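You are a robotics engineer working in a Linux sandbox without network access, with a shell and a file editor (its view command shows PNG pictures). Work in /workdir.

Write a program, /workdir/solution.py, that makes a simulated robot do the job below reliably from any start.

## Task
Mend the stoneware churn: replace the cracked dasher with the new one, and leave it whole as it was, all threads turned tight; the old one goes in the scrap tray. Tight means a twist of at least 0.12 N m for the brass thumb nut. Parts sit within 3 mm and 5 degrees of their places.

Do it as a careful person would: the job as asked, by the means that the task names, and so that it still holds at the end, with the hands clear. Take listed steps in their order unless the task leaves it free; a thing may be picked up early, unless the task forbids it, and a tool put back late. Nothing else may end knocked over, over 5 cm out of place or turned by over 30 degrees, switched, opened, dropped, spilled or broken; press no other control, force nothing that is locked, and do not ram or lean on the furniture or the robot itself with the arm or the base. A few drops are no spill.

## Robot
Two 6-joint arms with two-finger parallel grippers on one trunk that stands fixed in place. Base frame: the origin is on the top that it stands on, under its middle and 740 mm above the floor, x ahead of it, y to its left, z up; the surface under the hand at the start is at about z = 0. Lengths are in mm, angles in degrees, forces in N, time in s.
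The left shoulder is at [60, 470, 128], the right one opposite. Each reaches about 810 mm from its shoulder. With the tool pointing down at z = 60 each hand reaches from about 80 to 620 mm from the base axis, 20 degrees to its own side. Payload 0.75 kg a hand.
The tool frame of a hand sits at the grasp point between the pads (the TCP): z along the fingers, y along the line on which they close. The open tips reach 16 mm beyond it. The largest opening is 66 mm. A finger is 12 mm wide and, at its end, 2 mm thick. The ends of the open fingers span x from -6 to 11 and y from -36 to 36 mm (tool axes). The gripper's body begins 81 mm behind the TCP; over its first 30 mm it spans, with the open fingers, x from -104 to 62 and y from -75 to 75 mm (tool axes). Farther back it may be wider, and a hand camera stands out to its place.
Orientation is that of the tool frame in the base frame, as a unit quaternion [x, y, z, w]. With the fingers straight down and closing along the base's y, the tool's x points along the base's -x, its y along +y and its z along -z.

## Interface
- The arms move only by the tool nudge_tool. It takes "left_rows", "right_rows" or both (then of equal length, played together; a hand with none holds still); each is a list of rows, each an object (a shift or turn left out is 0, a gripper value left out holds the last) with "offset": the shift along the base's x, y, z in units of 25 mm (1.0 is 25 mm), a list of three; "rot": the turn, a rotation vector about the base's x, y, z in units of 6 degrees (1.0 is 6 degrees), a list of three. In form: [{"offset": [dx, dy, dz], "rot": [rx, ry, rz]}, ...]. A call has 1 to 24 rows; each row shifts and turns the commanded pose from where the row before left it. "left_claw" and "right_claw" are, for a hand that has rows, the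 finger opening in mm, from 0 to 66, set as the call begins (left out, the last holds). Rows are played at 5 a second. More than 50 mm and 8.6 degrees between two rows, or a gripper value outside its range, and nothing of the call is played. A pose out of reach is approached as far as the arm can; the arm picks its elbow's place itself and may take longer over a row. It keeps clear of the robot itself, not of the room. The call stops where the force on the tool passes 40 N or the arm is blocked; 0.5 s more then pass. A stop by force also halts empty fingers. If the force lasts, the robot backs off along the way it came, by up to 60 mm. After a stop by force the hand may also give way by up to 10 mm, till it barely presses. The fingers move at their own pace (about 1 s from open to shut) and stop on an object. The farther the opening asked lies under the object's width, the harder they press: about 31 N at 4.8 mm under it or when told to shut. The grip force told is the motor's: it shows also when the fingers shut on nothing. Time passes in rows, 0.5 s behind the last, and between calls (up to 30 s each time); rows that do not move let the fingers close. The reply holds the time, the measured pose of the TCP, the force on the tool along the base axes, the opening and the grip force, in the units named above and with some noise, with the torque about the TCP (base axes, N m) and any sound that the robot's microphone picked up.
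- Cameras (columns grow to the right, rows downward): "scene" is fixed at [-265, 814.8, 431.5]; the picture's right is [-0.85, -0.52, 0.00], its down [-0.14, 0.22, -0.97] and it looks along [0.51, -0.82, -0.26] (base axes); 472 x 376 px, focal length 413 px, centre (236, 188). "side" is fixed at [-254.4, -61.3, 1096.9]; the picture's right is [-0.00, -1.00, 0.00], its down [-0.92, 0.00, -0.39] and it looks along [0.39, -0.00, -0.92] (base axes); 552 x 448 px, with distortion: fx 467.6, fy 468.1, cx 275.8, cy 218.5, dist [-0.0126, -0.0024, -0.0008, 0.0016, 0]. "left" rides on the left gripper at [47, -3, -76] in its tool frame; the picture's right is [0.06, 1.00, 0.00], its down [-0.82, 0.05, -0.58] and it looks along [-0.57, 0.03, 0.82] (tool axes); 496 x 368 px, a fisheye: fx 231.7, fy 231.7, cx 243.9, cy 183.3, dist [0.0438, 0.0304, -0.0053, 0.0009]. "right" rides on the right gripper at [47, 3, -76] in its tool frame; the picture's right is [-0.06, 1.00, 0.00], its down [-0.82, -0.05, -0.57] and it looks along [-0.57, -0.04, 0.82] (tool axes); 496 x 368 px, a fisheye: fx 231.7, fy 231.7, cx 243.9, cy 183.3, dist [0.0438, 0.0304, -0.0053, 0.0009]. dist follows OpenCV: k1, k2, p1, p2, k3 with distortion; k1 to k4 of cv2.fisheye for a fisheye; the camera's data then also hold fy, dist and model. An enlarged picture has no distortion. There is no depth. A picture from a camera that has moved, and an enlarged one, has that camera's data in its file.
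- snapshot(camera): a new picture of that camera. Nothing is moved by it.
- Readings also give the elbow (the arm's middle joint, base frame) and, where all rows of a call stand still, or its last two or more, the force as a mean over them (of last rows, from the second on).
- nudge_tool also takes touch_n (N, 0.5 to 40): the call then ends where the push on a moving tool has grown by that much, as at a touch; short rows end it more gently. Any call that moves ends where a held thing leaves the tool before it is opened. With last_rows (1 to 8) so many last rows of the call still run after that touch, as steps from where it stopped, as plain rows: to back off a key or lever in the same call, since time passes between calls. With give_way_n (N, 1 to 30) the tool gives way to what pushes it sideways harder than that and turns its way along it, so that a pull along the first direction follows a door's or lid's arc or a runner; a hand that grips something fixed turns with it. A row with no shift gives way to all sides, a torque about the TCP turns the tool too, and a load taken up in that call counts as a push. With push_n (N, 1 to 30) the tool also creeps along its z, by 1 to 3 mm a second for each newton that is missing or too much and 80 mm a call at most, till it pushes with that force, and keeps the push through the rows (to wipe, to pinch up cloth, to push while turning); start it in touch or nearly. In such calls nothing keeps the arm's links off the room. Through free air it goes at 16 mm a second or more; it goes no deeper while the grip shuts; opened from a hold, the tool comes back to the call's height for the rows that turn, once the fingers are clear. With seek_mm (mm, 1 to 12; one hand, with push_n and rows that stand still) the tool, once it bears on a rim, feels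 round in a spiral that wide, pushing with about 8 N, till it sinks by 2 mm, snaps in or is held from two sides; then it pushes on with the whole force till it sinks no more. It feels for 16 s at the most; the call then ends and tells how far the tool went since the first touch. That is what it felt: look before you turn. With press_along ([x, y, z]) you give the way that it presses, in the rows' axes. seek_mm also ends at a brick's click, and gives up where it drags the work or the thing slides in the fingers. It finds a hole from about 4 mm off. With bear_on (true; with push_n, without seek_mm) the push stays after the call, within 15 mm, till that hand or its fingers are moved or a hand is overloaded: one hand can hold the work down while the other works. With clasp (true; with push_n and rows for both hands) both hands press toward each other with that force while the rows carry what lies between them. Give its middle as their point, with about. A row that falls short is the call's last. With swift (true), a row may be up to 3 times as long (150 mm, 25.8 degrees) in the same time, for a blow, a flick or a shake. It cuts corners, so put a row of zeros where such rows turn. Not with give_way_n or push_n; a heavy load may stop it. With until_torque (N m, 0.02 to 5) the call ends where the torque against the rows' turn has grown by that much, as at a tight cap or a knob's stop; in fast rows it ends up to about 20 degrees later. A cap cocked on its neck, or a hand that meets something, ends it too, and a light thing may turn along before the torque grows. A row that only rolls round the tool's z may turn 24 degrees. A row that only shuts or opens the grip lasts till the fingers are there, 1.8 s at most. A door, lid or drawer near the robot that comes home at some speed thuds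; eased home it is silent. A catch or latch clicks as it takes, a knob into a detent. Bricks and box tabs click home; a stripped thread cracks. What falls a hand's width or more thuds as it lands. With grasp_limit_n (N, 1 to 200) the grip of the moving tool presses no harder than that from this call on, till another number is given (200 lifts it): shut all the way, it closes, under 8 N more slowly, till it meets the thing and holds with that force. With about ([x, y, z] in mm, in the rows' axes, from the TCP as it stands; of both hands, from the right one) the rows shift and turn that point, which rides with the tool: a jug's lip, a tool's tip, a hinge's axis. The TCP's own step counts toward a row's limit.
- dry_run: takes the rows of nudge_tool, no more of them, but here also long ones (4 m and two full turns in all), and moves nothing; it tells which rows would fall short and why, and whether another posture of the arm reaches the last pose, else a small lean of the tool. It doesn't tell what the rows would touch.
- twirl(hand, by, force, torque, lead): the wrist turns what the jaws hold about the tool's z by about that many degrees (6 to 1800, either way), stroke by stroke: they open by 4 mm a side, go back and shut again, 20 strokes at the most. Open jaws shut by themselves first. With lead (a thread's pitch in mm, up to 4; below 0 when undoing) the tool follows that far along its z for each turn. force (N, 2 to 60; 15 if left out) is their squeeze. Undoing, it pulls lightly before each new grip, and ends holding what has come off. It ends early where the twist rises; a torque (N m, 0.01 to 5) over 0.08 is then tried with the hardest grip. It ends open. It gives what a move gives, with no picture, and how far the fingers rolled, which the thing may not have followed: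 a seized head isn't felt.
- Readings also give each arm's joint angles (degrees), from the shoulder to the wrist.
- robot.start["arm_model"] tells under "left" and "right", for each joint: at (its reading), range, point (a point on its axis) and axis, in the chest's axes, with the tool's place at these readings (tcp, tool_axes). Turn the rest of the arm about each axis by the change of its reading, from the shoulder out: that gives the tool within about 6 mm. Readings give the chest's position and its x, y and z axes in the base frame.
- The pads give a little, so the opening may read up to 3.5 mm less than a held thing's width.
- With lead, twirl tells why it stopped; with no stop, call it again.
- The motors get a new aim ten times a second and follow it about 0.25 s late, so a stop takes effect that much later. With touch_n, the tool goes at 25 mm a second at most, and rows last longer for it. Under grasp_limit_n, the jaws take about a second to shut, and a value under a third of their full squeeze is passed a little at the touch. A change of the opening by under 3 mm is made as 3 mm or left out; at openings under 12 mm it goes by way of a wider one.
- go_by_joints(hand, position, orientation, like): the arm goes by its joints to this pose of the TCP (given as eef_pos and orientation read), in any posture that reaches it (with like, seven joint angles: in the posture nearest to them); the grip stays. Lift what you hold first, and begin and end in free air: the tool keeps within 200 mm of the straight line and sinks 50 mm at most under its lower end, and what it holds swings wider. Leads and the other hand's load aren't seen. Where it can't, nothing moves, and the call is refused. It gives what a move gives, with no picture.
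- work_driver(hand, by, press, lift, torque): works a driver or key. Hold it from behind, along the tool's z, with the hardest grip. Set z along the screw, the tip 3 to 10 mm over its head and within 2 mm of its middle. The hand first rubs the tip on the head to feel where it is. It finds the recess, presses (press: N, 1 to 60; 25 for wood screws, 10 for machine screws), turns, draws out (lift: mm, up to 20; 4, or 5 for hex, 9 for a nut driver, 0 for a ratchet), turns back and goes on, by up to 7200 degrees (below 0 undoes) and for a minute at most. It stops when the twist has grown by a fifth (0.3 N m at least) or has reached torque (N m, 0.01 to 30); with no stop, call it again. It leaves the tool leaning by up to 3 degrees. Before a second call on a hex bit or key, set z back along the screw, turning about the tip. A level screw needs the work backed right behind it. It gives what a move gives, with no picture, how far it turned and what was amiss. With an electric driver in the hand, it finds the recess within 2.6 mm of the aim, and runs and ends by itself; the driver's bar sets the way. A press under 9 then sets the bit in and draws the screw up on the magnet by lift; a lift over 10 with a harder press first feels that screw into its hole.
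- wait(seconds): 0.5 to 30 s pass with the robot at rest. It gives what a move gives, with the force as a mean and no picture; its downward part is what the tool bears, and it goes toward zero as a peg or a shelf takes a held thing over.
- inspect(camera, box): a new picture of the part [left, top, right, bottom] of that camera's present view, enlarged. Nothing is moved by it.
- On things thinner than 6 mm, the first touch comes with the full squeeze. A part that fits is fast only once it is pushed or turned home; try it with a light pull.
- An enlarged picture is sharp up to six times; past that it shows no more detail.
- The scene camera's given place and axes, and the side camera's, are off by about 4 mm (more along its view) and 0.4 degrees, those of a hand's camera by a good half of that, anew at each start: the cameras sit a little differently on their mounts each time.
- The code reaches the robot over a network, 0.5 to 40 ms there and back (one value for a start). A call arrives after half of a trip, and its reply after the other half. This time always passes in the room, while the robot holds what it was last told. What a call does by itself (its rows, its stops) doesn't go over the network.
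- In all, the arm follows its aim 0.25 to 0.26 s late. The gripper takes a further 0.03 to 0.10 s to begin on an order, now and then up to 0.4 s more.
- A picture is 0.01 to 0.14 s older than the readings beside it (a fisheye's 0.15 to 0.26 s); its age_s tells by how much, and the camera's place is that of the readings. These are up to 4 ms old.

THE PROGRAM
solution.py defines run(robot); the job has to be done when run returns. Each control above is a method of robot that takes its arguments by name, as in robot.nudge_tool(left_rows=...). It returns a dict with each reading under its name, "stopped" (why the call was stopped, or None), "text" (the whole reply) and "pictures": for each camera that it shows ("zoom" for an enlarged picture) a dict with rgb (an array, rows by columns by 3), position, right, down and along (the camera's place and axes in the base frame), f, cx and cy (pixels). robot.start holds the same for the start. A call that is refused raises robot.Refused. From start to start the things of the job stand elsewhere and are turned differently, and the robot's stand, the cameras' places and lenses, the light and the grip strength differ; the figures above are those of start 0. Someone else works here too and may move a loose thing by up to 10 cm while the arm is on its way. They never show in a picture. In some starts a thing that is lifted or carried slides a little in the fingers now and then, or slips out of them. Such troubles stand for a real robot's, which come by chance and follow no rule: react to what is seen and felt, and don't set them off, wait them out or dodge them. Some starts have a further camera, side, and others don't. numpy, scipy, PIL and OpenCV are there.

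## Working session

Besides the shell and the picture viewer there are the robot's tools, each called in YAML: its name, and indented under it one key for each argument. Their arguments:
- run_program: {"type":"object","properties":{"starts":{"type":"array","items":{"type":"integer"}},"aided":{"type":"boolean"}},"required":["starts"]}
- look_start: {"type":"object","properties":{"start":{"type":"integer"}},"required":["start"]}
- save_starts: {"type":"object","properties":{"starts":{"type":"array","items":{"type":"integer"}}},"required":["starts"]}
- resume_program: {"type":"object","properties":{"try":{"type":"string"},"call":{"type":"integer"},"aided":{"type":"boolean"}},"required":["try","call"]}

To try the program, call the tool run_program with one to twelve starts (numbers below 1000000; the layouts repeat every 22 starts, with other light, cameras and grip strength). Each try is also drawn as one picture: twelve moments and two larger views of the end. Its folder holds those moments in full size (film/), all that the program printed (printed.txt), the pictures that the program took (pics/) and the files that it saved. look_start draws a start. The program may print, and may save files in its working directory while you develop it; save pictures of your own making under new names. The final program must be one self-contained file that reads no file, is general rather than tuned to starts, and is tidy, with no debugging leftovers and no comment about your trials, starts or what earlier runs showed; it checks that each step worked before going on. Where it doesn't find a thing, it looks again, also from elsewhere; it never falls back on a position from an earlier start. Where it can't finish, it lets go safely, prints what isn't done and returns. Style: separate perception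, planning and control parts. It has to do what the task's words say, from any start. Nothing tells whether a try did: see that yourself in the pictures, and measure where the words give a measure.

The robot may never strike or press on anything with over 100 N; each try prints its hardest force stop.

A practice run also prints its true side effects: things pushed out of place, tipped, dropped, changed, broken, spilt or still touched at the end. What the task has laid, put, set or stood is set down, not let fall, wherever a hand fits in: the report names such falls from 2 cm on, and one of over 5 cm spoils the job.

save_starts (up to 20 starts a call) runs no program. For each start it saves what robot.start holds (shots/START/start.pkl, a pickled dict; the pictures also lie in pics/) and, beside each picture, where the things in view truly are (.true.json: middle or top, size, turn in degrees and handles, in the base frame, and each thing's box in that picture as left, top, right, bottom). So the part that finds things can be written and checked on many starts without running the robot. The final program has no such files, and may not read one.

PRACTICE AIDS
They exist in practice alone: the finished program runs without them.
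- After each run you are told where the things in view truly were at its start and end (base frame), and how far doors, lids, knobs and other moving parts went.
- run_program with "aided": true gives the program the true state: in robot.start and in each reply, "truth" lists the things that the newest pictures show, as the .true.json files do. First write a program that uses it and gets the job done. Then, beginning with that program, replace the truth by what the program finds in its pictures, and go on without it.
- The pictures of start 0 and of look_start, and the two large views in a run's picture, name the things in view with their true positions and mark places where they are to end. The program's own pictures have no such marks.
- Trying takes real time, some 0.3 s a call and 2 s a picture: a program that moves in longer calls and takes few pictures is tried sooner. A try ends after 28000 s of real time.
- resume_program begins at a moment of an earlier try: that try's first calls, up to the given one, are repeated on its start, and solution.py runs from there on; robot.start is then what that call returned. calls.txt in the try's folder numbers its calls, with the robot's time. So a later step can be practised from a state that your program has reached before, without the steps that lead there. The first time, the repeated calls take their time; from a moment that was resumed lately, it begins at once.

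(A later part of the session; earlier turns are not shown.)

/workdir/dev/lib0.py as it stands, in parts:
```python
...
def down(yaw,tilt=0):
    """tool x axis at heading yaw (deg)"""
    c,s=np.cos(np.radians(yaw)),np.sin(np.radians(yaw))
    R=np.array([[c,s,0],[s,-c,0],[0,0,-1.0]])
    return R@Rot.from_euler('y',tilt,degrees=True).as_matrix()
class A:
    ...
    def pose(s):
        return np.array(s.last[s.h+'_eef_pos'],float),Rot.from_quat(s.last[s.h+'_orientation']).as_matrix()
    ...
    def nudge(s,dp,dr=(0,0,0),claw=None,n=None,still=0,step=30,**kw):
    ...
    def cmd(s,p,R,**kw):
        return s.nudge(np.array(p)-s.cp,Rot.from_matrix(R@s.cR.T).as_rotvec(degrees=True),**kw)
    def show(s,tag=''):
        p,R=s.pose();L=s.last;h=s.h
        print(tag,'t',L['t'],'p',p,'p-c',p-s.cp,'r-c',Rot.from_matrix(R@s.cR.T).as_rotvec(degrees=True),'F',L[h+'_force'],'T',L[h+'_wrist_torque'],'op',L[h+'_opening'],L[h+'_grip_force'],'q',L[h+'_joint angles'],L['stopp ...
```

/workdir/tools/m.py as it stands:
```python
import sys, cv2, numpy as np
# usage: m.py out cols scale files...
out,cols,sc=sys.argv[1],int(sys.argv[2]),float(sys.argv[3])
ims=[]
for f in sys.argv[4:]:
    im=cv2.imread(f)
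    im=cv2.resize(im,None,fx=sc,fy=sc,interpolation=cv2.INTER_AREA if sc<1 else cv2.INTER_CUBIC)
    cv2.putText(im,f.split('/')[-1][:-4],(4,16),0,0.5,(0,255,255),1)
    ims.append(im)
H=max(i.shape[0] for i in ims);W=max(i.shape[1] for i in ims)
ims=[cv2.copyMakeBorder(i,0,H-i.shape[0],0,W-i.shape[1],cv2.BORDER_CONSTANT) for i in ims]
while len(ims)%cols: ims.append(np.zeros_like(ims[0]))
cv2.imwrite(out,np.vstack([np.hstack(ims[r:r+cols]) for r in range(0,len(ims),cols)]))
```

```bash
cd /workdir; cut -c1-175 runs/005_start0/printed.txt | head -62; ls runs/005_start0/pics | head -20; python3 tools/m.py view/a.png 2 1.5 runs/005_start0/pics/0[4-9]*.png
```

```text
over t 2.8 p [147.4 243.3 280.8] p-c [-0.6  1.3  0.8] r-c [-0.19  0.13  0.68] F [-1.3, 3.2, -4.8] T [0.02, 0.05, 0.01] op 66.0 0.1 q [68.8, -21.2, 0.0, 101.3, 0.2, 99.8, -0.5]
t: 2.8
left_eef_pos: [147.4, 243.3, 280.8]
left_orientation: [0.569, 0.823, -0.002, 0.0]
left_force: [-1.3, 3.2, -4.8]
left_wrist_torque: [0.02, 0.05, 0.01]
left_opening: 66.0
left_grip_force: 0.1
left_joint angles: [68.8, -21.2, 0.0, 101.3, 0.2, 99.8, -0.5]
left_elbow: [41.0, 519.0, 429.0]
right_eef_pos: [300.4, -469.8, 325.9]
right_orientation: [0.002, 1.0, 0.0, -0.003]
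right_force: [0.3, -0.1, 1.5]
right_wrist_torque: [0.09, 0.0, 0.05]
right_opening: 66.0
right_grip_force: 0.1
right_joint angles: [0.0, -19.2, 0.0, 90.8, 0.0, 108.9, 0.1]
right_elbow: [16.9, -470.0, 430.9]
left joints allow a turn about the tool's z of: [170.0, -170.0]
chest position: [-0.1, -0.0, 128.0]
chest axes: [[1.0, 0.0, 0.0], [0.0, 1.0, 0.0], [0.0, 0.0, 1.0]]
zero t 3.5 p [146.2 242.7 280.8] p-c [-1.8  0.7  0.8] r-c [-0.19  0.13  0.52] F [-0.7, 3.9, -4.1] T [-0.07, 0.06, -0.03] op 66.0 0.1 q [69.0, -21.2, 0.0, 101.3, 0.2, 99.8, -0.
zero t 4.2 p [146.2 242.6 280.9] p-c [-1.8  0.6  0.9] r-c [-0.19  0.13  0.52] F [-0.7, 4.4, -4.4] T [-0.06, 0.08, -0.03] op 66.0 0.1 q [69.0, -21.2, 0.0, 101.3, 0.2, 99.8, -0.
x+1 t 5.0 p [146.3 242.5 281. ] p-c [-2.7  0.5  1. ] r-c [-0.19  0.13  0.52] F [-1.6, 3.5, -3.0] T [0.13, 0.12, -0.03] op 66.0 0.1 q [69.0, -21.2, 0.0, 101.3, 0.2, 99.8, -0.5]
x+1 t 5.7 p [147.6 243.1 281.1] p-c [-2.4  1.1  1.1] r-c [-0.25  0.04  0.27] F [-2.3, 3.6, -3.4] T [0.09, 0.08, -0.02] op 66.0 0.0 q [68.7, -21.2, 0.0, 101.2, 0.2, 99.8, -1.0]
x+1 t 6.4 p [148.3 243.  281. ] p-c [-2.7  1.   1. ] r-c [-0.19  0.13  0.27] F [-2.5, 5.8, -5.2] T [0.08, 0.1, 0.01] op 66.0 0.0 q [68.6, -21.1, 0.0, 101.2, 0.2, 99.8, -1.1] N
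x+1 t 7.1 p [149.9 243.2 281. ] p-c [-2.1  1.2  1. ] r-c [-0.19  0.13  0.27] F [-2.7, 5.2, -4.0] T [0.16, 0.12, 0.04] op 66.0 0.1 q [68.2, -21.0, 0.0, 101.2, 0.2, 99.8, -1.5] 
x+1 t 7.9 p [150.  243.2 281.1] p-c [-3.   1.2  1.1] r-c [-0.19  0.13  0.27] F [-2.9, 4.2, -3.8] T [0.18, 0.11, -0.02] op 66.0 0.0 q [68.2, -21.0, 0.0, 101.2, 0.2, 99.8, -1.5]
x+1 t 8.6 p [151.7 243.4 280.8] p-c [-2.3  1.4  0.8] r-c [-0.19  0.13  0.27] F [-3.5, 6.9, -7.0] T [-0.03, 0.05, 0.01] op 66.0 0.0 q [67.8, -20.9, 0.0, 101.1, 0.2, 99.8, -1.8]
x-1 t 9.3 p [151.8 243.2 280.8] p-c [-1.2  1.2  0.8] r-c [-0.19  0.13  0.36] F [-3.3, 6.6, -5.3] T [-0.02, 0.07, 0.03] op 66.0 0.0 q [67.8, -20.9, 0.0, 101.0, 0.2, 99.8, -1.8]
x-1 t 10.0 p [151.5 242.9 281. ] p-c [-0.5  0.9  1. ] r-c [-0.19  0.13  0.36] F [-1.3, 3.9, -5.2] T [-0.08, -0.02, -0.02] op 66.0 0.0 q [67.9, -20.8, 0.0, 101.0, 0.2, 99.8, -1
x-1 t 10.8 p [150.1 242.4 281.2] p-c [-0.9  0.4  1.2] r-c [-0.19  0.13  0.36] F [-1.2, 4.1, -5.2] T [-0.1, -0.01, -0.03] op 66.0 0.1 q [68.3, -20.8, 0.0, 101.0, 0.2, 99.8, -1.
x-1 t 11.5 p [149.4 241.8 281.4] p-c [-0.6 -0.2  1.4] r-c [-0.19  0.13  0.36] F [-0.3, 2.1, -2.8] T [-0.17, -0.02, -0.06] op 66.0 0.0 q [68.5, -20.8, 0.0, 101.0, 0.2, 99.8, -1
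x-1 t 12.2 p [148.8 241.7 281.4] p-c [-0.2 -0.3  1.4] r-c [-0.19  0.13  0.36] F [0.9, 0.1, 0.5] T [0.0, 0.07, -0.01] op 66.0 0.1 q [68.7, -20.8, 0.0, 100.9, 0.2, 99.8, -1.1] N
x-1 t 13.0 p [148.  241.4 281.3] p-c [ 0.  -0.6  1.3] r-c [-0.19  0.13  0.36] F [1.2, -0.5, 0.6] T [0.01, 0.13, -0.05] op 66.0 0.0 q [68.8, -20.8, 0.0, 100.9, 0.2, 99.8, -0.9]
x-1 t 13.7 p [147.  241.2 281.2] p-c [ 0.  -0.8  1.2] r-c [-0.19  0.13  0.36] F [1.2, -1.7, 1.9] T [0.01, 0.08, -0.03] op 66.0 0.1 q [69.1, -20.8, 0.0, 100.9, 0.2, 99.8, -0.6]
x-1 t 14.4 p [145.8 240.4 281.4] p-c [-0.2 -1.6  1.4] r-c [-0.19  0.13  0.36] F [1.8, -1.7, 1.1] T [0.03, 0.06, -0.02] op 66.0 0.0 q [69.3, -20.8, 0.0, 101.0, 0.2, 99.8, -0.4]
y+1 t 15.1 p [145.7 240.5 281.3] p-c [-0.3 -2.5  1.3] r-c [-0.19  0.13  0.36] F [1.4, -4.7, 4.9] T [-0.03, 0.07, -0.03] op 66.0 0.0 q [69.3, -20.8, 0.0, 101.0, 0.2, 99.8, -0.3
y+1 t 15.9 p [145.7 240.6 281.2] p-c [-0.3 -3.4  1.2] r-c [-0.19  0.13  0.36] F [1.7, -5.7, 3.0] T [-0.23, -0.02, -0.03] op 66.0 0.0 q [69.3, -20.8, 0.0, 101.0, 0.2, 99.8, -0.
y+1 t 16.6 p [146.3 241.1 281.1] p-c [ 0.3 -3.9  1.1] r-c [-0.19  0.13  0.36] F [2.7, -5.8, 3.9] T [-0.25, -0.04, 0.05] op 66.0 0.1 q [69.2, -20.8, 0.0, 101.0, 0.2, 99.8, -0.4
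y+1 t 17.3 p [146.6 241.5 280.7] p-c [ 0.6 -4.5  0.7] r-c [-0.03  0.16  0.36] F [2.9, -7.1, 3.9] T [-0.24, -0.05, 0.01] op 66.0 0.0 q [69.1, -20.9, 0.0, 101.1, 0.2, 99.8, -0.5
y+1 t 18.1 p [146.  243.1 279.5] p-c [ 0.  -3.9 -0.5] r-c [0.04 0.25 0.36] F [2.9, -7.3, 5.6] T [-0.14, -0.03, 0.0] op 66.0 0.1 q [69.1, -21.1, 0.0, 101.5, 0.2, 99.8, -0.5] No
y+1 t 18.8 p [145.9 243.4 279.6] p-c [-0.1 -4.6 -0.4] r-c [0.04 0.25 0.36] F [2.8, -7.2, 4.5] T [-0.21, -0.04, -0.02] op 66.0 0.0 q [69.1, -21.2, 0.0, 101.5, 0.2, 99.8, -0.5] 
y-1 t 19.5 p [145.9 243.5 279.5] p-c [-0.1 -3.5 -0.5] r-c [0.04 0.25 0.36] F [1.6, -6.3, 1.8] T [-0.25, -0.01, 0.01] op 66.0 0.0 q [69.1, -21.2, 0.0, 101.6, 0.2, 99.8, -0.5] N
y-1 t 20.2 p [145.9 243.6 279.5] p-c [-0.1 -2.4 -0.5] r-c [0.04 0.25 0.36] F [1.3, -3.8, 1.2] T [-0.16, -0.01, 0.05] op 66.0 0.1 q [69.1, -21.2, 0.0, 101.6, 0.2, 99.8, -0.5] N
y-1 t 20.9 p [145.9 243.6 279.5] p-c [-0.1 -1.4 -0.5] r-c [0.04 0.25 0.36] F [0.6, -1.3, -1.1] T [-0.08, -0.02, 0.0] op 66.0 0.0 q [69.1, -21.2, 0.0, 101.6, 0.2, 99.8, -0.5] N
y-1 t 21.7 p [145.3 243.2 279.6] p-c [-0.7 -0.8 -0.4] r-c [0.13 0.19 0.36] F [-0.5, 2.0, -3.1] T [-0.09, 0.03, -0.03] op 66.0 0.1 q [69.2, -21.2, 0.0, 101.6, 0.2, 99.8, -0.5] 
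y-1 t 22.4 p [145.3 243.1 279.8] p-c [-0.7  0.1 -0.2] r-c [0.04 0.25 0.36] F [-1.1, 2.6, -4.3] T [-0.05, 0.03, -0.02] op 66.0 0.0 q [69.2, -21.2, 0.0, 101.5, 0.2, 99.8, -0.5] 
y-1 t 23.1 p [145.2 242.9 280.1] p-c [-0.8  0.9  0.1] r-c [0.04 0.25 0.36] F [-0.9, 6.3, -7.4] T [-0.05, 0.04, -0.03] op 66.0 0.0 q [69.3, -21.2, 0.0, 101.5, 0.2, 99.8, -0.4] 
y-1 t 23.9 p [145.3 243.  280.4] p-c [-0.7  2.   0.4] r-c [-0.03  0.16  0.36] F [-0.9, 5.9, -6.0] T [-0.04, 0.04, -0.02] op 66.0 0.1 q [69.3, -21.2, 0.0, 101.4, 0.2, 99.8, -0.
y-1 t 24.6 p [145.4 242.6 280.5] p-c [-0.6  2.6  0.5] r-c [-0.03  0.16  0.36] F [-1.6, 6.8, -5.8] T [0.12, 0.1, -0.03] op 66.0 0.1 q [69.3, -21.1, 0.0, 101.3, 0.2, 99.8, -0.4]
z+2 t 25.3 p [145.2 240.8 283.2] p-c [-0.8  0.8  1.2] r-c [-0.32 -0.06  0.36] F [-2.3, 5.5, -7.5] T [-0.24, -0.02, 0.0] op 66.0 0.1 q [69.5, -20.9, 0.0, 100.7, 0.1, 100.0, -0.
z+2 t 26.1 p [145.  241.  284.2] p-c [-1.   1.   0.2] r-c [-0.25  0.04  0.36] F [-2.7, 6.0, -8.0] T [-0.26, -0.04, -0.01] op 66.0 0.1 q [69.5, -20.9, 0.0, 100.5, 0.1, 100.3, -
z+2 t 26.8 p [145.4 240.3 286.9] p-c [-0.6  0.3  0.9] r-c [-0.32 -0.06  0.36] F [-1.5, 6.6, -7.8] T [-0.23, -0.01, -0.02] op 66.0 0.0 q [69.5, -20.7, 0.0, 99.8, 0.1, 100.7, -0
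z+2 t 27.5 p [145.  240.8 288. ] p-c [-1.   0.8  0. ] r-c [-0.25  0.04  0.36] F [-0.9, 5.4, -7.9] T [-0.23, -0.07, -0.03] op 66.0 0.1 q [69.5, -20.7, 0.0, 99.5, 0.1, 101.0, -0
z+2 t 28.2 p [145.4 240.2 290.8] p-c [-0.6  0.2  0.8] r-c [-0.32 -0.06  0.36] F [-3.2, 5.8, -8.3] T [-0.26, -0.08, 0.02] op 66.0 0.1 q [69.5, -20.6, 0.0, 98.9, 0.1, 101.5, -0.
z+2 t 29.0 p [145.2 239.6 292.8] p-c [-0.8 -0.4  0.8] r-c [-0.32 -0.06  0.36] F [-1.7, 6.5, -7.4] T [-0.23, -0.09, -0.04] op 66.0 0.0 q [69.5, -20.4, 0.0, 98.3, 0.1, 101.8, -0
z-2 t 29.7 p [145.  239.5 292.9] p-c [-1.  -0.5  2.9] r-c [-0.32 -0.06  0.36] F [-0.6, 1.5, 0.6] T [0.14, 0.12, -0.02] op 66.0 0.1 q [69.6, -20.4, 0.0, 98.3, 0.1, 101.8, -0.1]
z-2 t 30.4 p [145.3 238.5 293. ] p-c [-0.7 -1.5  5. ] r-c [-0.64 -0.11  0.36] F [1.3, -1.8, 5.9] T [0.19, 0.13, -0.03] op 66.0 0.0 q [69.7, -20.4, 0.0, 98.3, 0.1, 101.5, -0.1]
z-2 t 31.1 p [145.3 238.6 290.4] p-c [-0.7 -1.4  4.4] r-c [-0.41  0.01  0.36] F [0.2, -3.1, 4.8] T [0.21, 0.15, -0.01] op 66.0 0.0 q [69.7, -20.4, 0.0, 98.8, 0.1, 101.2, -0.1]
z-2 t 31.9 p [145.3 238.7 287.6] p-c [-0.7 -1.3  3.6] r-c [-0.25  0.04  0.36] F [0.6, -4.5, 5.9] T [0.21, 0.11, -0.03] op 66.0 0.1 q [69.7, -20.4, 0.0, 99.3, 0.1, 100.9, 0.0] 
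z-2 t 32.6 p [145.7 238.  285.3] p-c [-0.3 -2.   3.3] r-c [-0.32 -0.06  0.36] F [1.7, -3.9, 5.5] T [0.21, 0.12, -0.01] op 66.0 0.1 q [69.7, -20.4, 0.0, 99.8, 0.1, 100.3, -0.1]
000_left.json
000_left.png
000_right.json
000_right.png
000_scene.json
000_scene.png
000_side.json
000_side.png
053_left.json
053_left.png
054_zoom.json
054_zoom.png
```

View /workdir/runs/005_start0/film.png

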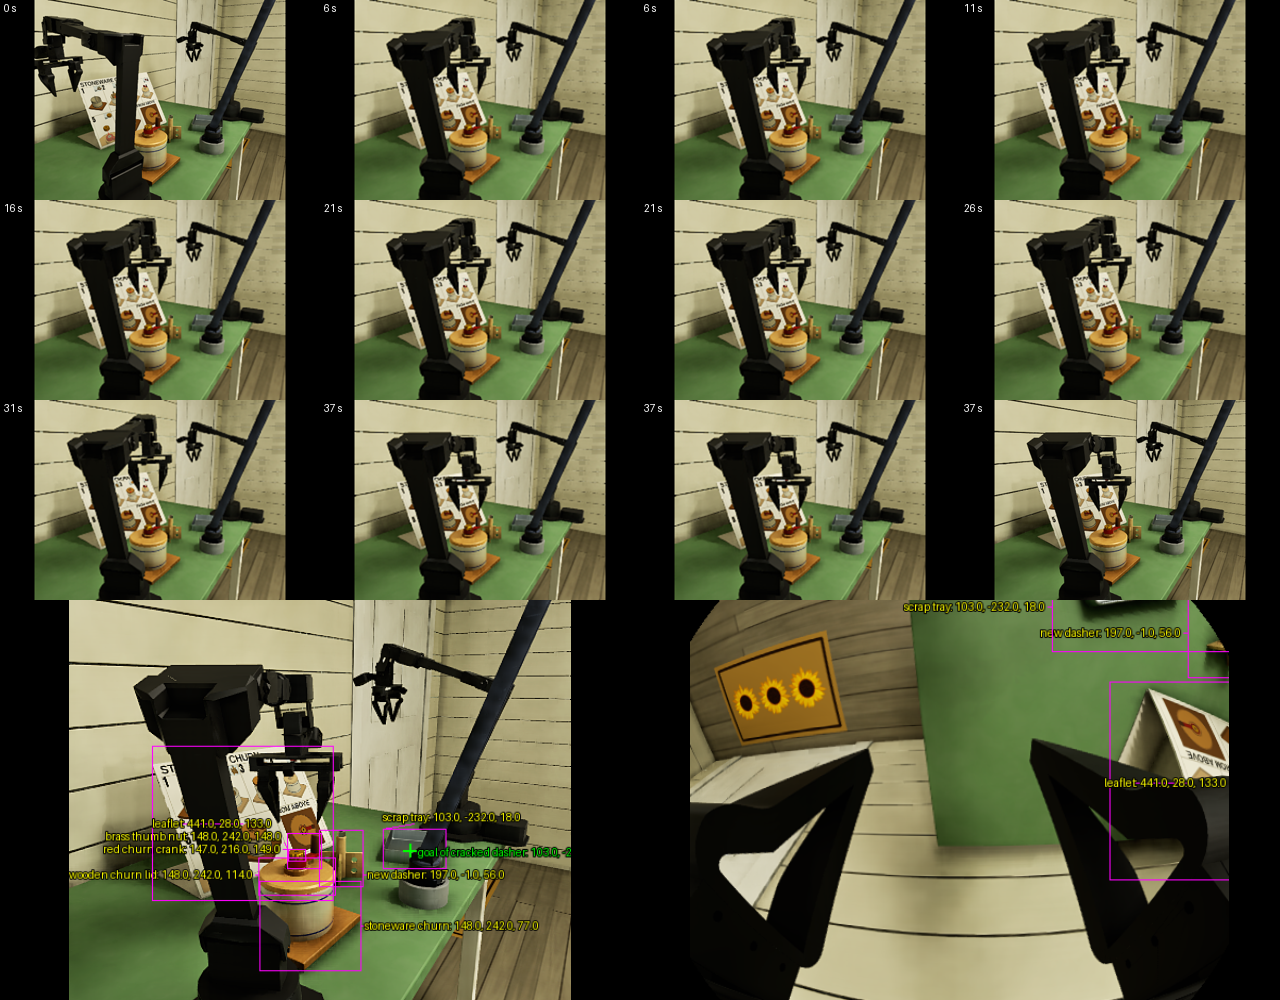

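```bash
cd /workdir; python3 tools/m.py view/a.png 2 2 runs/005_start0/pics/05[34]*.png; cat runs/005_start0/pics/05*.json; tail -5 runs/005_start0/calls.txt
```

```text
{"position": [129.4, 280.3, 296.8], "right": [0.9142, 0.4052, 0.0001], "down": [0.3334, -0.7524, 0.5682], "along": [0.2304, -0.5193, -0.823], "f": 231.7, "cx": 243.9, "cy": 183.3, "fy": 231.7, "dist": [0.0438, 0.0304, -0.0053, 0.0009], "model": "fisheye", "age_s": 0.228}{"position": [129.4, 280.3, 296.5], "right": [0.9142, 0.4052, 0.0001], "down": [0.3334, -0.7524, 0.5681], "along": [0.2304, -0.5193, -0.823], "f": 272.9, "cx": 234.6, "cy": 376.2, "age_s": 0.234}45 34.8 s nudge_tool
46 35.7 s nudge_tool
47 35.7 s snapshot
48 35.8 s inspect
49 37.3 s wait
```

View /workdir/view/a.png

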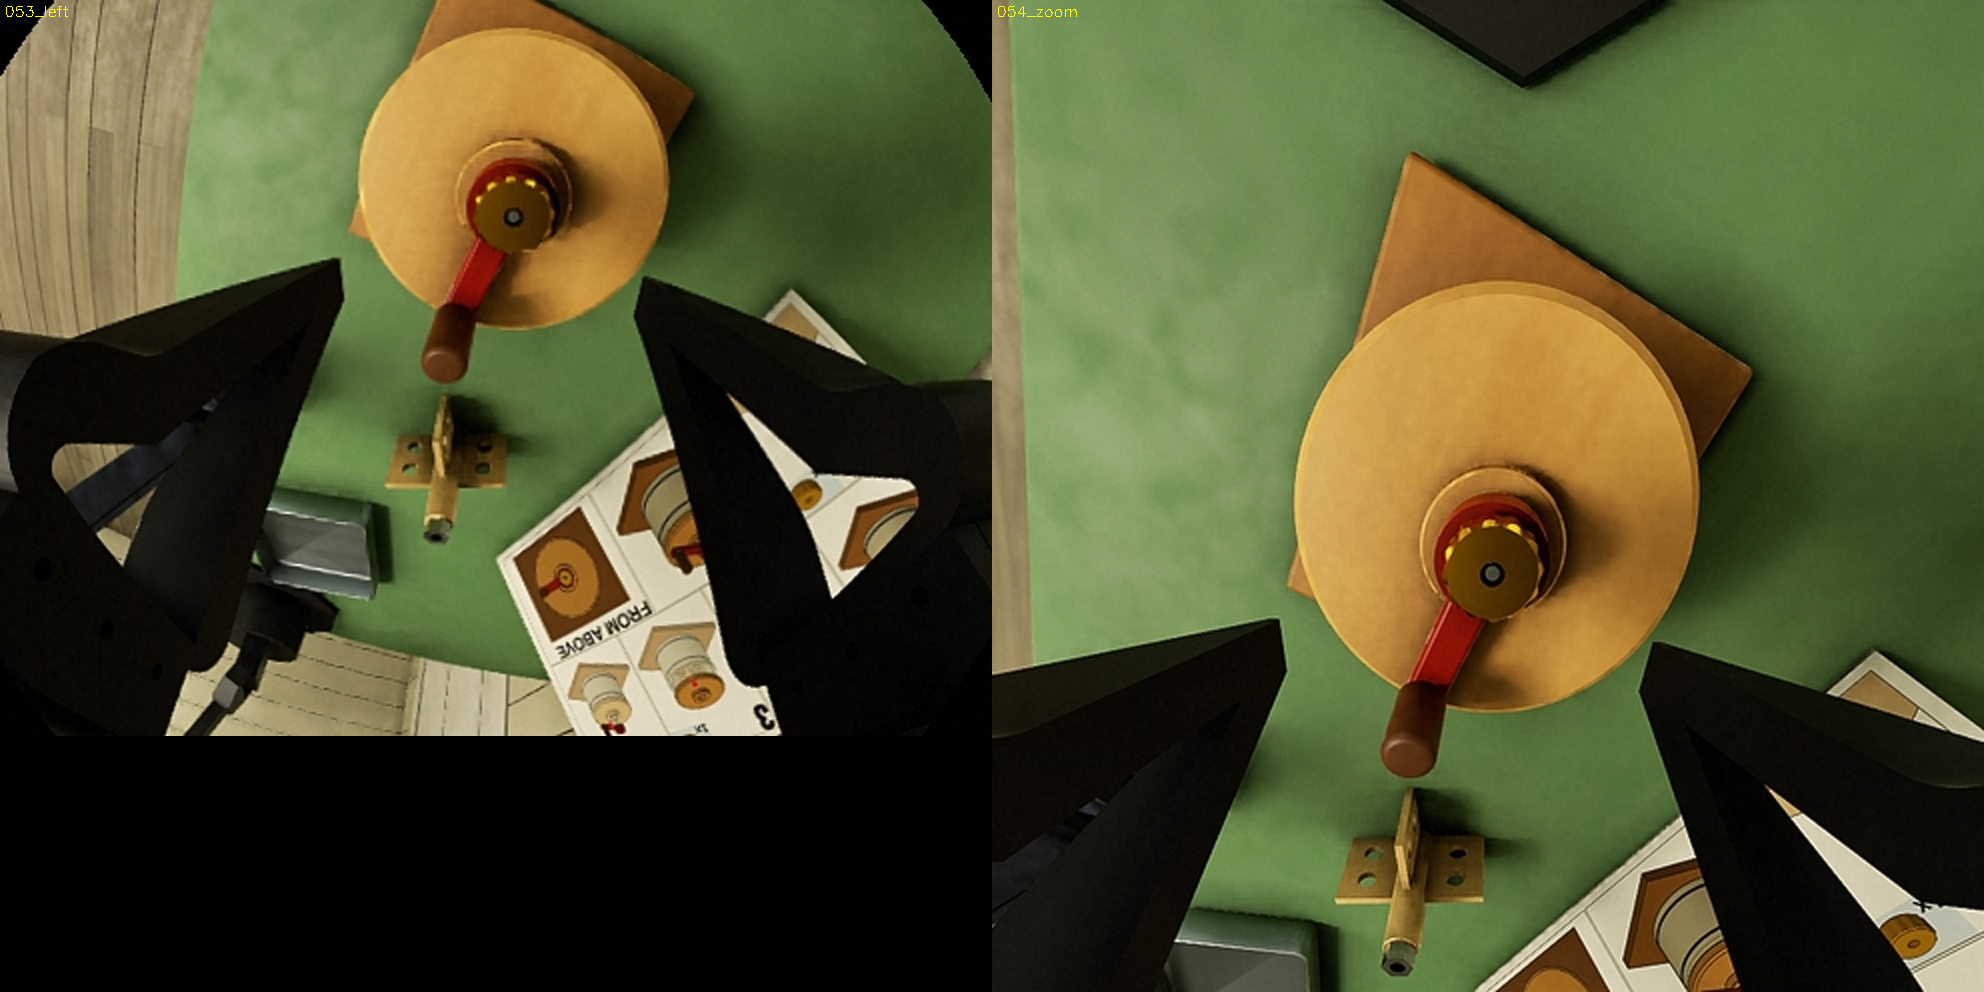

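```bash
cd /workdir; cat >> dev/lib0.py <<'E'

FD=np.array([0.0438,0.0304,-0.0053,0.0009])
def fish_px(n):
    n=np.atleast_2d(n);r=np.hypot(n[:,0],n[:,1])+1e-12;t=np.arctan(r)
    td=t*(1+FD[0]*t**2+FD[1]*t**4+FD[2]*t**6+FD[3]*t**8)
    return n*(td/r)[:,None]
def cam_of(a):
    p,R=a.pose();sg=1 if a.h=='left' else -1
    Rc=np.array([[0.06*sg,1,0],[-0.82,0.05*sg,-0.575],[-0.57,0.035*sg,0.82]]).T
    return p+R@np.array([47,-3*sg,-76.]),R@Rc
def zoom_at(a,P,rad,tag=''):
    pc,Rc=cam_of(a);q=Rc.T@(np.array(P)-pc);n=q[:2]/q[2];w=rad/q[2]*np.linalg.norm(q)/q[2]
    s=a.r.start['pictures'][a.h]
    uv=fish_px(np.array([n+[-w,0],n+[w,0]]))*s['f']+[s['cx'],s['cy']]
    v=uv[:,1].mean()
    box=[max(0,uv[0,0]),max(0,v-8),min(496,uv[1,0]),min(368,max(16,v+8))]
    r=a.r.inspect(camera=a.h,box=[float(b) for b in box])
    a.log.append(dict(tag=tag,pic=r['pictures']['zoom'],read={k:v for k,v in a.last.items() if k not in('pictures',)},cmd=(a.cp.copy(),a.cR.copy())))
    return r['pictures']['zoom']
def truth(robot,name):
    for t in robot.start['truth']:
        if t['name']==name:return t
E
cat > solution.py <<'E'
import sys; sys.path.insert(0,'/workdir/dev')
from lib0 import *
def run(robot):
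    ch=truth(robot,'stoneware churn');c=np.array(ch['centre'][:2])
    h='left' if c[1]>0 else 'right'
    a=A(robot,h);sh=np.array([60,470 if h=='left' else -470])
    y0=np.degrees(np.arctan2(*(sh-c)[::-1]))
    def look(off,z,yaw,tilt,tag):
        a.cmd([*(c+off),z],down(y0+yaw,tilt),still=3);a.show(tag)
        zoom_at(a,[*c,110],110,tag)
    a.nudge([0,0,20])
    for i,yaw in enumerate([0,40,80,120,160,120,40,0,-40,-80,-120,-160,-80,0]):
        look([0,0],225,yaw,0,f'yaw{yaw}')
    for z in (250,200,185,200,225):
        look([0,0],z,0,0,f'z{z}')
    for off in ([20,0],[0,0],[-20,0],[0,0],[0,20],[0,0],[0,-20],[0,0]):
        look(off,225,0,0,f'off{off}')
    u=(sh-c)/np.linalg.norm(sh-c)
    for t,d,z in ((-15,20,215),(-30,50,205),(-45,60,190)):
        look(u*d,z,0,t,f'tilt{t}')
        zoom_at(a,[*c,140],45,'close')
    look([0,0],225,0,0,'back')
    for op in (66,50,35,20,8):
        a.nudge([0,0,0],claw=op,still=6);a.show('op')
        p,R=a.pose();zoom_at(a,p,60,f'fing{op}')
        r=robot.snapshot(camera=h)
        a.log.append(dict(tag=f'fish{op}',pic=r['pictures'][h],read=dict(a.last)))
    pickle.dump(dict(log=a.log,start=robot.start,hand=h),open('data.pkl','wb'))
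E
```

```text
(no output)
```

run_program:
  starts: [0,9,15]
  aided: true

```text
start 0: the program ran to its end; ended at 75 s after 81 calls; force stops 0; side effects: none; picture: runs/006_start0/film.png
truly, at the start (base frame, mm): stoneware churn middle [148.0, 242.0, 77.0], turned -92.0 degrees; new dasher middle [197.0, -1.0, 56.0], turned -63.0 degrees; wooden churn lid middle [148.0, 242.0, 114.0], turned -92.0 degrees; red churn crank middle [147.0, 216.0, 149.0], turned -92.0 degrees; brass thumb nut middle [148.0, 242.0, 148.0], turned -92.0 degrees; crock scrap top [103.0, -232.0, 4.0], turned -74.0 degrees; leaflet middle [441.0, 28.0, 133.0], turned -100.0 degrees; scrap tray middle [103.0, -232.0, 18.0], turned -74.0 degrees
truly, at the end (base frame, mm): stoneware churn middle [148.0, 242.0, 77.0], turned -92.0 degrees; new dasher middle [197.0, -1.0, 56.0], turned -63.0 degrees; wooden churn lid middle [148.0, 242.0, 114.0], turned -92.0 degrees; red churn crank middle [147.0, 216.0, 149.0], turned -92.0 degrees; brass thumb nut middle [148.0, 242.0, 148.0], turned -92.0 degrees; crock scrap top [103.0, -232.0, 4.0], turned -74.0 degrees; leaflet middle [441.0, 28.0, 133.0], turned -100.0 degrees; scrap tray middle [103.0, -232.0, 18.0], turned -74.0 degrees
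] 1.9s
off[0, 20] t 52.1 p [148.5 259.  226.6] p-c [ 0.5 -3.   1.6] r-c [-0.06  0.32  0.08] F [2.5, -7.6, 3.5] T [-0.21, -0.14, 0.0] op 66.0 0.1 q [67.0, -24.6, 0.0, 114.5, 0.3, 90.3, -1.9] None [] 2.1s
off[0, 0] t 53.5 p [146.4 246.1 226.5] p-c [-1.6  4.1  1.5] r-c [ 0.1   0.35 -0.01] F [-0.7, 7.1, -5.1] T [0.23, 0.06, 0.0] op 66.0 0.1 q [68.7, -22.4, 0.0, 112.7, 0.3, 89.9, -0.2] None [] 1.9s
off[0, -20] t 54.9 p [145.8 225.5 226.5] p-c [-2.2  3.5  1.5] r-c [ 0.1   0.35 -0.01] F [-2.1, 7.3, -4.8] T [0.22, 0.07, -0.02] op 66.0 0.1 q [70.4, -18.7, 0.0, 109.7, 0.3, 89.3, 1.5] None [] 2.0s
off[0, 0] t 56.2 p [148.6 238.5 224.8] p-c [ 0.6 -3.5 -0.2] r-c [0.1  0.35 0.08] F [1.8, -8.3, 3.3] T [-0.16, -0.13, 0.01] op 66.0 0.1 q [68.8, -20.9, 0.0, 111.8, 0.3, 89.3, -0.1] None [] 1.9s
tilt-15 t 58.0 p [140.5 259.4 216.2] p-c [-0.3  -1.26  1.2 ] r-c [0.16 0.28 0.14] F [1.7, -6.9, 3.7] T [0.28, 0.03, 0.01] op 66.0 0.1 q [69.0, -35.4, 0.0, 125.0, 0.2, 75.7, 0.1] None [] 1.8s
tilt-30 t 59.8 p [129.  288.  208.7] p-c [-1.   -0.65  3.7 ] r-c [0.18 0.39 0.05] F [0.9, -4.8, 5.5] T [0.29, 0.03, -0.01] op 66.0 0.0 q [69.1, -52.9, 0.0, 137.9, 0.1, 65.3, 0.3] None [] 2.0s
tilt-45 t 61.6 p [125.9 298.3 194. ] p-c [-0.5   0.32  4.  ] r-c [-0.01  0.16 -0.27] F [0.4, -2.7, 4.4] T [0.28, 0.03, 0.01] op 66.0 0.0 q [68.2, -67.6, 0.0, 150.3, 0.9, 52.4, -1.2] None [] 2.7s
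back t 64.2 p [146.5 243.9 226.2] p-c [-1.5  1.9  1.2] r-c [-0.35  0.1  -0.07] F [-2.8, 5.4, -5.7] T [-0.25, -0.11, 0.04] op 66.0 0.1 q [68.9, -22.3, 0.0, 112.7, 0.2, 89.3, -0.1] None [] 3.4s
op t 66.2 p [146.6 243.6 226.7] p-c [-1.4  1.6  1.7] r-c [-0.41  0.01 -0.01] F [-1.9, 5.9, -4.7] T [-0.21, -0.14, 0.01] op 66.0 0.0 q [68.9, -22.3, 0.0, 112.6, 0.2, 89.4, -0.1] None [] 2.3s
op t 68.4 p [146.3 243.1 227.3] p-c [-1.7  1.1  2.3] r-c [-0.41  0.01 -0.07] F [-1.9, 4.4, -4.2] T [-0.13, 0.02, -0.02] op 49.9 0.1 q [69.0, -22.3, 0.0, 112.5, 0.2, 89.4, 0.0] None [] 2.5s
op t 70.6 p [146.4 242.9 227.5] p-c [-1.6  0.9  2.5] r-c [-0.41  0.01 -0.07] F [-1.7, 3.5, -3.4] T [-0.07, 0.04, -0.02] op 35.1 0.1 q [69.0, -22.2, 0.0, 112.4, 0.2, 89.4, 0.0] None [] 2.7s
op t 72.8 p [146.5 242.7 227.8] p-c [-1.5  0.7  2.8] r-c [-0.51  0.07 -0.07] F [-1.6, 3.4, -1.6] T [-0.1, 0.02, 0.03] op 20.0 0.2 q [69.0, -22.2, 0.0, 112.3, 0.2, 89.4, 0.0] None [] 2.8s
op t 75.3 p [146.7 242.6 228. ] p-c [-1.3  0.6  3. ] r-c [-0.51  0.07 -0.07] F [-0.9, 0.6, -2.5] T [-0.13, 0.03, -0.03] op 8.1 0.0 q [69.0, -22.2, 0.0, 112.3, 0.2, 89.5, 0.0] None [] 4.4s

start 9: the program ran to its end; ended at 74 s after 81 calls; force stops 0; side effects: none; picture: runs/006_start9/film.png
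truly, at the start (base frame, mm): stoneware churn middle [215.0, 8.0, 77.0], turned -101.0 degrees; new dasher middle [37.0, -141.0, 56.0], turned -98.0 degrees; wooden churn lid middle [215.0, 8.0, 114.0], turned -101.0 degrees; red churn crank middle [210.0, -18.0, 149.0], turned -101.0 degrees; brass thumb nut middle [215.0, 8.0, 148.0], turned -101.0 degrees; crock scrap top [236.0, -295.0, 4.0], turned -88.0 degrees; leaflet middle [508.0, -178.0, 133.0], turned -85.0 degrees; scrap tray middle [236.0, -295.0, 18.0], turned -88.0 degrees
truly, at the end (base frame, mm): stoneware churn middle [215.0, 8.0, 77.0], turned -101.0 degrees; new dasher middle [37.0, -141.0, 56.0], turned -98.0 degrees; wooden churn lid middle [215.0, 8.0, 114.0], turned -101.0 degrees; red churn crank middle [210.0, -18.0, 149.0], turned -101.0 degrees; brass thumb nut middle [215.0, 8.0, 148.0], turned -101.0 degrees; crock scrap top [236.0, -295.0, 4.0], turned -88.0 degrees; leaflet middle [508.0, -178.0, 133.0], turned -85.0 degrees; scrap tray middle [236.0, -295.0, 18.0], turned -88.0 degrees
1.9s
off[0, 20] t 51.5 p [212.6  27.7 206.2] p-c [ -2.4  -0.3 -18.8] r-c [1.43 1.79 0.1 ] F [5.8, -15.9, 4.5] T [0.22, 0.1, 0.04] op 66.0 0.2 q [70.5, 23.8, 0.0, 60.9, 1.2, 97.2, -0.8] None [] 1.8s
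off[0, 0] t 52.8 p [214.7  11.8 220.1] p-c [-0.3  3.8 -4.9] r-c [-0.28  1.19 -0.06] F [-4.1, 15.1, -7.7] T [-0.21, -0.04, -0.01] op 66.0 0.0 q [70.9, 26.7, 0.0, 53.6, 1.2, 99.9, -0.4] None [] 1.7s
off[0, -20] t 54.1 p [214.8  -7.4 219.9] p-c [-0.2  4.6 -5.1] r-c [-0.18  1.12  0.01] F [-6.0, 15.4, -8.2] T [-0.22, -0.06, 0.01] op 66.0 0.0 q [71.6, 32.4, 0.0, 44.1, 1.2, 103.8, 0.3] None [] 1.8s
off[0, 0] t 55.4 p [213.4   6.8 204.9] p-c [ -1.6  -1.2 -20.1] r-c [1.52 1.73 0.1 ] F [5.4, -17.6, 5.4] T [0.22, 0.1, 0.06] op 66.0 0.1 q [71.2, 29.1, 0.0, 52.6, 1.2, 100.4, -0.1] None [] 1.8s
tilt-15 t 57.2 p [206.7  28.1 198.1] p-c [ -1.94   1.14 -16.9 ] r-c [ 1.22  1.8  -0.29] F [3.8, -12.0, 2.6] T [0.25, 0.02, -0.01] op 66.0 0.0 q [71.0, 11.9, 0.0, 81.3, 1.6, 73.5, -0.9] None [] 2.2s
tilt-30 t 58.9 p [197.3  57.  191.6] p-c [ -1.8   1.6 -13.4] r-c [ 1.22  1.66 -0.57] F [2.7, -10.7, 1.3] T [0.21, 0.11, 0.0] op 66.0 0.0 q [70.9, -2.3, 0.0, 104.4, 2.0, 49.7, -1.8] None [] 2.3s
tilt-45 t 60.7 p [193.2  67.5 179.2] p-c [ -2.72   2.62 -10.8 ] r-c [ 1.07  1.46 -1.02] F [2.0, -9.5, 1.4] T [0.23, 0.03, -0.04] op 66.0 0.1 q [70.7, -9.8, 0.0, 121.3, 4.8, 25.2, -4.9] None [] 2.1s
back t 63.2 p [214.4  12.8 220. ] p-c [-0.6  4.8 -5. ] r-c [-0.3   1.35 -0.06] F [-4.9, 14.5, -6.7] T [-0.23, -0.02, -0.05] op 66.0 0.0 q [70.8, 26.5, 0.0, 53.9, 1.4, 99.7, -0.5] None [] 3.8s
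op t 65.1 p [214.4  12.5 220.2] p-c [-0.6  4.5 -4.8] r-c [-0.3   1.35 -0.06] F [-2.8, 13.1, -5.5] T [-0.23, -0.01, -0.04] op 66.0 0.1 q [70.8, 26.5, 0.0, 53.9, 1.4, 99.7, -0.5] None [] 2.8s
op t 67.5 p [214.2  11.6 219.7] p-c [-0.8  3.6 -5.3] r-c [-0.46  1.32  0.01] F [1.4, -3.6, 5.1] T [0.19, 0.09, -0.02] op 50.0 0.1 q [70.8, 26.6, 0.0, 53.9, 1.4, 99.4, -0.5] None [] 2.8s
op t 69.6 p [214.3  11.3 220.1] p-c [-0.7  3.3 -4.9] r-c [-0.3   1.35 -0.06] F [1.9, -3.7, 4.5] T [0.19, 0.09, 0.0] op 35.0 0.0 q [70.9, 26.9, 0.0, 53.3, 1.3, 100.0, -0.5] None [] 2.5s
op t 71.8 p [214.3  10.9 219.1] p-c [-0.7  2.9 -5.9] r-c [-0.3   1.35 -0.15] F [1.5, -5.0, 4.5] T [0.17, 0.1, -0.01] op 20.0 0.0 q [70.9, 26.9, 0.0, 53.4, 1.3, 99.8, -0.5] None [] 2.6s
op t 73.9 p [213.9  11.3 219. ] p-c [-1.1  3.3 -6. ] r-c [-0.24  1.44 -0.15] F [-0.8, 6.1, -2.6] T [-0.21, -0.15, 0.0] op 8.0 0.1 q [70.9, 26.9, 0.0, 53.4, 1.4, 99.9, -0.5] None [] 2.3s

start 15: the program ran to its end; ended at 74 s after 81 calls; force stops 0; side effects: none; picture: runs/006_start15/film.png
truly, at the start (base frame, mm): stoneware churn middle [197.0, -111.0, 77.0], turned 103.0 degrees; new dasher middle [114.0, 80.0, 56.0], turned 82.0 degrees; wooden churn lid middle [197.0, -111.0, 114.0], turned 103.0 degrees; red churn crank middle [191.0, -85.0, 149.0], turned 103.0 degrees; brass thumb nut middle [197.0, -111.0, 148.0], turned 103.0 degrees; crock scrap top [68.0, 248.0, 4.0], turned 83.0 degrees; scrap tray middle [68.0, 248.0, 18.0], turned 83.0 degrees
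truly, at the end (base frame, mm): stoneware churn middle [197.0, -111.0, 77.0], turned 103.0 degrees; new dasher middle [114.0, 80.0, 56.0], turned 82.0 degrees; wooden churn lid middle [197.0, -111.0, 114.0], turned 103.0 degrees; red churn crank middle [191.0, -85.0, 149.0], turned 103.0 degrees; brass thumb nut middle [197.0, -111.0, 148.0], turned 103.0 degrees; crock scrap top [68.0, 248.0, 4.0], turned 83.0 degrees; scrap tray middle [68.0, 248.0, 18.0], turned 83.0 degrees
.4 p [196.4 -93.1 224.9] p-c [-0.6 -2.1 -0.1] r-c [ 0.37  0.67 -0.14] F [-3.3, -11.1, -6.2] T [0.26, -0.09, 0.02] op 66.1 0.0 q [69.7, 8.0, 0.0, 80.5, 0.8, 91.5, 0.7] None [] 2.5s
off[0, 0] t 52.8 p [ 196.1 -108.   216.1] p-c [-0.9  3.  -8.9] r-c [-1.    1.26 -0.3 ] F [4.6, 12.4, 5.0] T [-0.3, 0.11, 0.0] op 66.1 0.0 q [69.0, 6.2, 0.0, 84.5, 0.8, 90.7, 0.1] None [] 2.0s
off[0, -20] t 54.1 p [ 195.8 -128.8  217.5] p-c [-1.2  2.2 -7.5] r-c [-0.94  1.16 -0.3 ] F [2.8, 9.6, 4.1] T [-0.23, 0.12, -0.03] op 66.1 0.1 q [67.9, 2.4, 0.0, 89.2, 0.8, 89.8, -1.0] None [] 2.0s
off[0, 0] t 55.5 p [ 196.2 -113.4  223. ] p-c [-0.8 -2.4 -2. ] r-c [ 0.37  0.67 -0.21] F [-3.1, -10.2, -6.1] T [0.31, -0.07, -0.03] op 66.1 0.1 q [68.7, 4.2, 0.0, 85.8, 0.8, 89.9, -0.3] None [] 2.0s
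tilt-15 t 57.2 p [ 190.2 -128.3  207.7] p-c [ 0.33  1.39 -7.3 ] r-c [-0.91  1.14 -0.19] F [4.4, 10.0, 3.6] T [-0.35, 0.04, 0.01] op 66.1 0.0 q [68.7, -7.5, 0.0, 103.4, 0.8, 70.4, -0.3] None [] 2.6s
tilt-30 t 58.9 p [ 178.  -157.3  201.4] p-c [-1.17  0.41 -3.6 ] r-c [-0.64  1.11  0.22] F [2.7, 8.8, 4.1] T [-0.36, 0.09, -0.03] op 66.1 0.1 q [68.7, -22.2, 0.0, 122.2, 1.2, 51.0, -0.9] None [] 2.4s
tilt-45 t 60.7 p [ 174.7 -167.6  188.1] p-c [-0.91 -0.54 -1.9 ] r-c [-0.44  0.73  0.17] F [2.5, 8.1, 3.7] T [-0.34, 0.12, 0.02] op 66.1 0.1 q [68.7, -31.1, 0.0, 137.5, 1.6, 29.3, -1.5] None [] 2.5s
back t 63.2 p [ 195.1 -113.4  224.6] p-c [-1.9 -2.4 -0.4] r-c [ 0.44  0.58 -0.14] F [-3.8, -10.6, -6.6] T [0.27, -0.13, 0.0] op 66.1 0.0 q [68.9, 4.1, 0.0, 85.7, 0.7, 90.1, -0.2] None [] 3.1s
op t 65.2 p [ 195.2 -113.2  225. ] p-c [-1.8 -2.2  0. ] r-c [ 0.44  0.58 -0.14] F [-3.0, -9.0, -5.6] T [0.26, -0.09, 0.03] op 66.1 0.0 q [68.9, 4.1, 0.0, 85.6, 0.7, 90.1, -0.2] None [] 2.3s
op t 67.3 p [ 195.3 -112.7  225.4] p-c [-1.7 -1.7  0.4] r-c [ 0.5   0.48 -0.14] F [-2.3, -8.4, -4.0] T [0.25, -0.08, -0.02] op 49.9 0.0 q [68.9, 4.2, 0.0, 85.4, 0.7, 90.2, -0.2] None [] 2.8s
op t 69.5 p [ 195.3 -112.5  225.4] p-c [-1.7 -1.5  0.4] r-c [ 0.5   0.48 -0.14] F [-2.1, -3.5, -1.8] T [0.03, 0.0, 0.01] op 35.1 0.1 q [68.9, 4.2, 0.0, 85.4, 0.7, 90.2, -0.2] None [] 2.8s
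op t 71.6 p [ 195.3 -112.5  225.2] p-c [-1.7 -1.5  0.2] r-c [ 0.5   0.48 -0.14] F [-0.1, -1.4, -0.2] T [0.0, 0.06, 0.03] op 20.0 0.1 q [68.9, 4.2, 0.0, 85.4, 0.7, 90.2, -0.2] None [] 2.4s
op t 73.8 p [ 195.2 -112.4  225.3] p-c [-1.8 -1.4  0.3] r-c [ 0.5   0.48 -0.05] F [-0.9, -4.1, -1.5] T [0.17, -0.04, 0.0] op 8.1 0.1 q [68.9, 4.2, 0.0, 85.4, 0.7, 90.2, -0.2] None [] 2.7s
```

```bash
cd /workdir; cat > tools/dl.py <<'E'
import pickle,sys,cv2,numpy as np
def load(run): return pickle.load(open(f'/workdir/runs/{run}/data.pkl','rb'))
def mont(ims,out,cols=3,sc=1):
    ims=[cv2.resize(np.ascontiguousarray(i),None,fx=sc,fy=sc,interpolation=cv2.INTER_CUBIC if sc>1 else cv2.INTER_AREA) if sc!=1 else i for i in ims]
    H=max(i.shape[0] for i in ims);W=max(i.shape[1] for i in ims)
    ims=[cv2.copyMakeBorder(np.ascontiguousarray(i),0,H-i.shape[0],0,W-i.shape[1],cv2.BORDER_CONSTANT) for i in ims]
    while len(ims)%cols: ims.append(np.zeros_like(ims[0]))
    cv2.imwrite(out,np.vstack([np.hstack(ims[r:r+cols]) for r in range(0,len(ims),cols)])[:,:,::-1])
E
python3 -c "
import sys;sys.path.insert(0,'tools')
from dl import *
d=load('006_start15')
L=d['log'];print([(i,l['tag'],round(l['pic']['f'])) for i,l in enumerate(L)])
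mont([L[i]['pic']['rgb'] for i in (16,27,28,29,30,31,32,34,38)],'view/a.png',3,1.2)
"
```

```text
[(0, 'yaw0', 394), (1, 'yaw40', 385), (2, 'yaw80', 380), (3, 'yaw120', 376), (4, 'yaw160', 373), (5, 'yaw120', 376), (6, 'yaw40', 376), (7, 'yaw0', 377), (8, 'yaw-40', 372), (9, 'yaw-80', 369), (10, 'yaw-120', 370), (11, 'yaw-160', 369), (12, 'yaw-80', 375), (13, 'yaw0', 376), (14, 'z250', 415), (15, 'z200', 343), (16, 'z185', 321), (17, 'z200', 340), (18, 'z225', 376), (19, 'off[20, 0]', 368), (20, 'off[0, 0]', 373), (21, 'off[-20, 0]', 382), (22, 'off[0, 0]', 380), (23, 'off[0, 20]', 350), (24, 'off[0, 0]', 370), (25, 'off[0, -20]', 407), (26, 'off[0, 0]', 384), (27, 'tilt-15', 349), (28, 'close', 777), (29, 'tilt-30', 366), (30, 'close', 859), (31, 'tilt-45', 336), (32, 'close', 837), (33, 'back', 387), (34, 'fing66', 367), (35, 'fish66', 232), (36, 'fing50', 367), (37, 'fish50', 232), (38, 'fing35', 367), (39, 'fish35', 232), (40, 'fing20', 367), (41, 'fish20', 232), (42, 'fing8', 367), (43, 'fish8', 232)]
```

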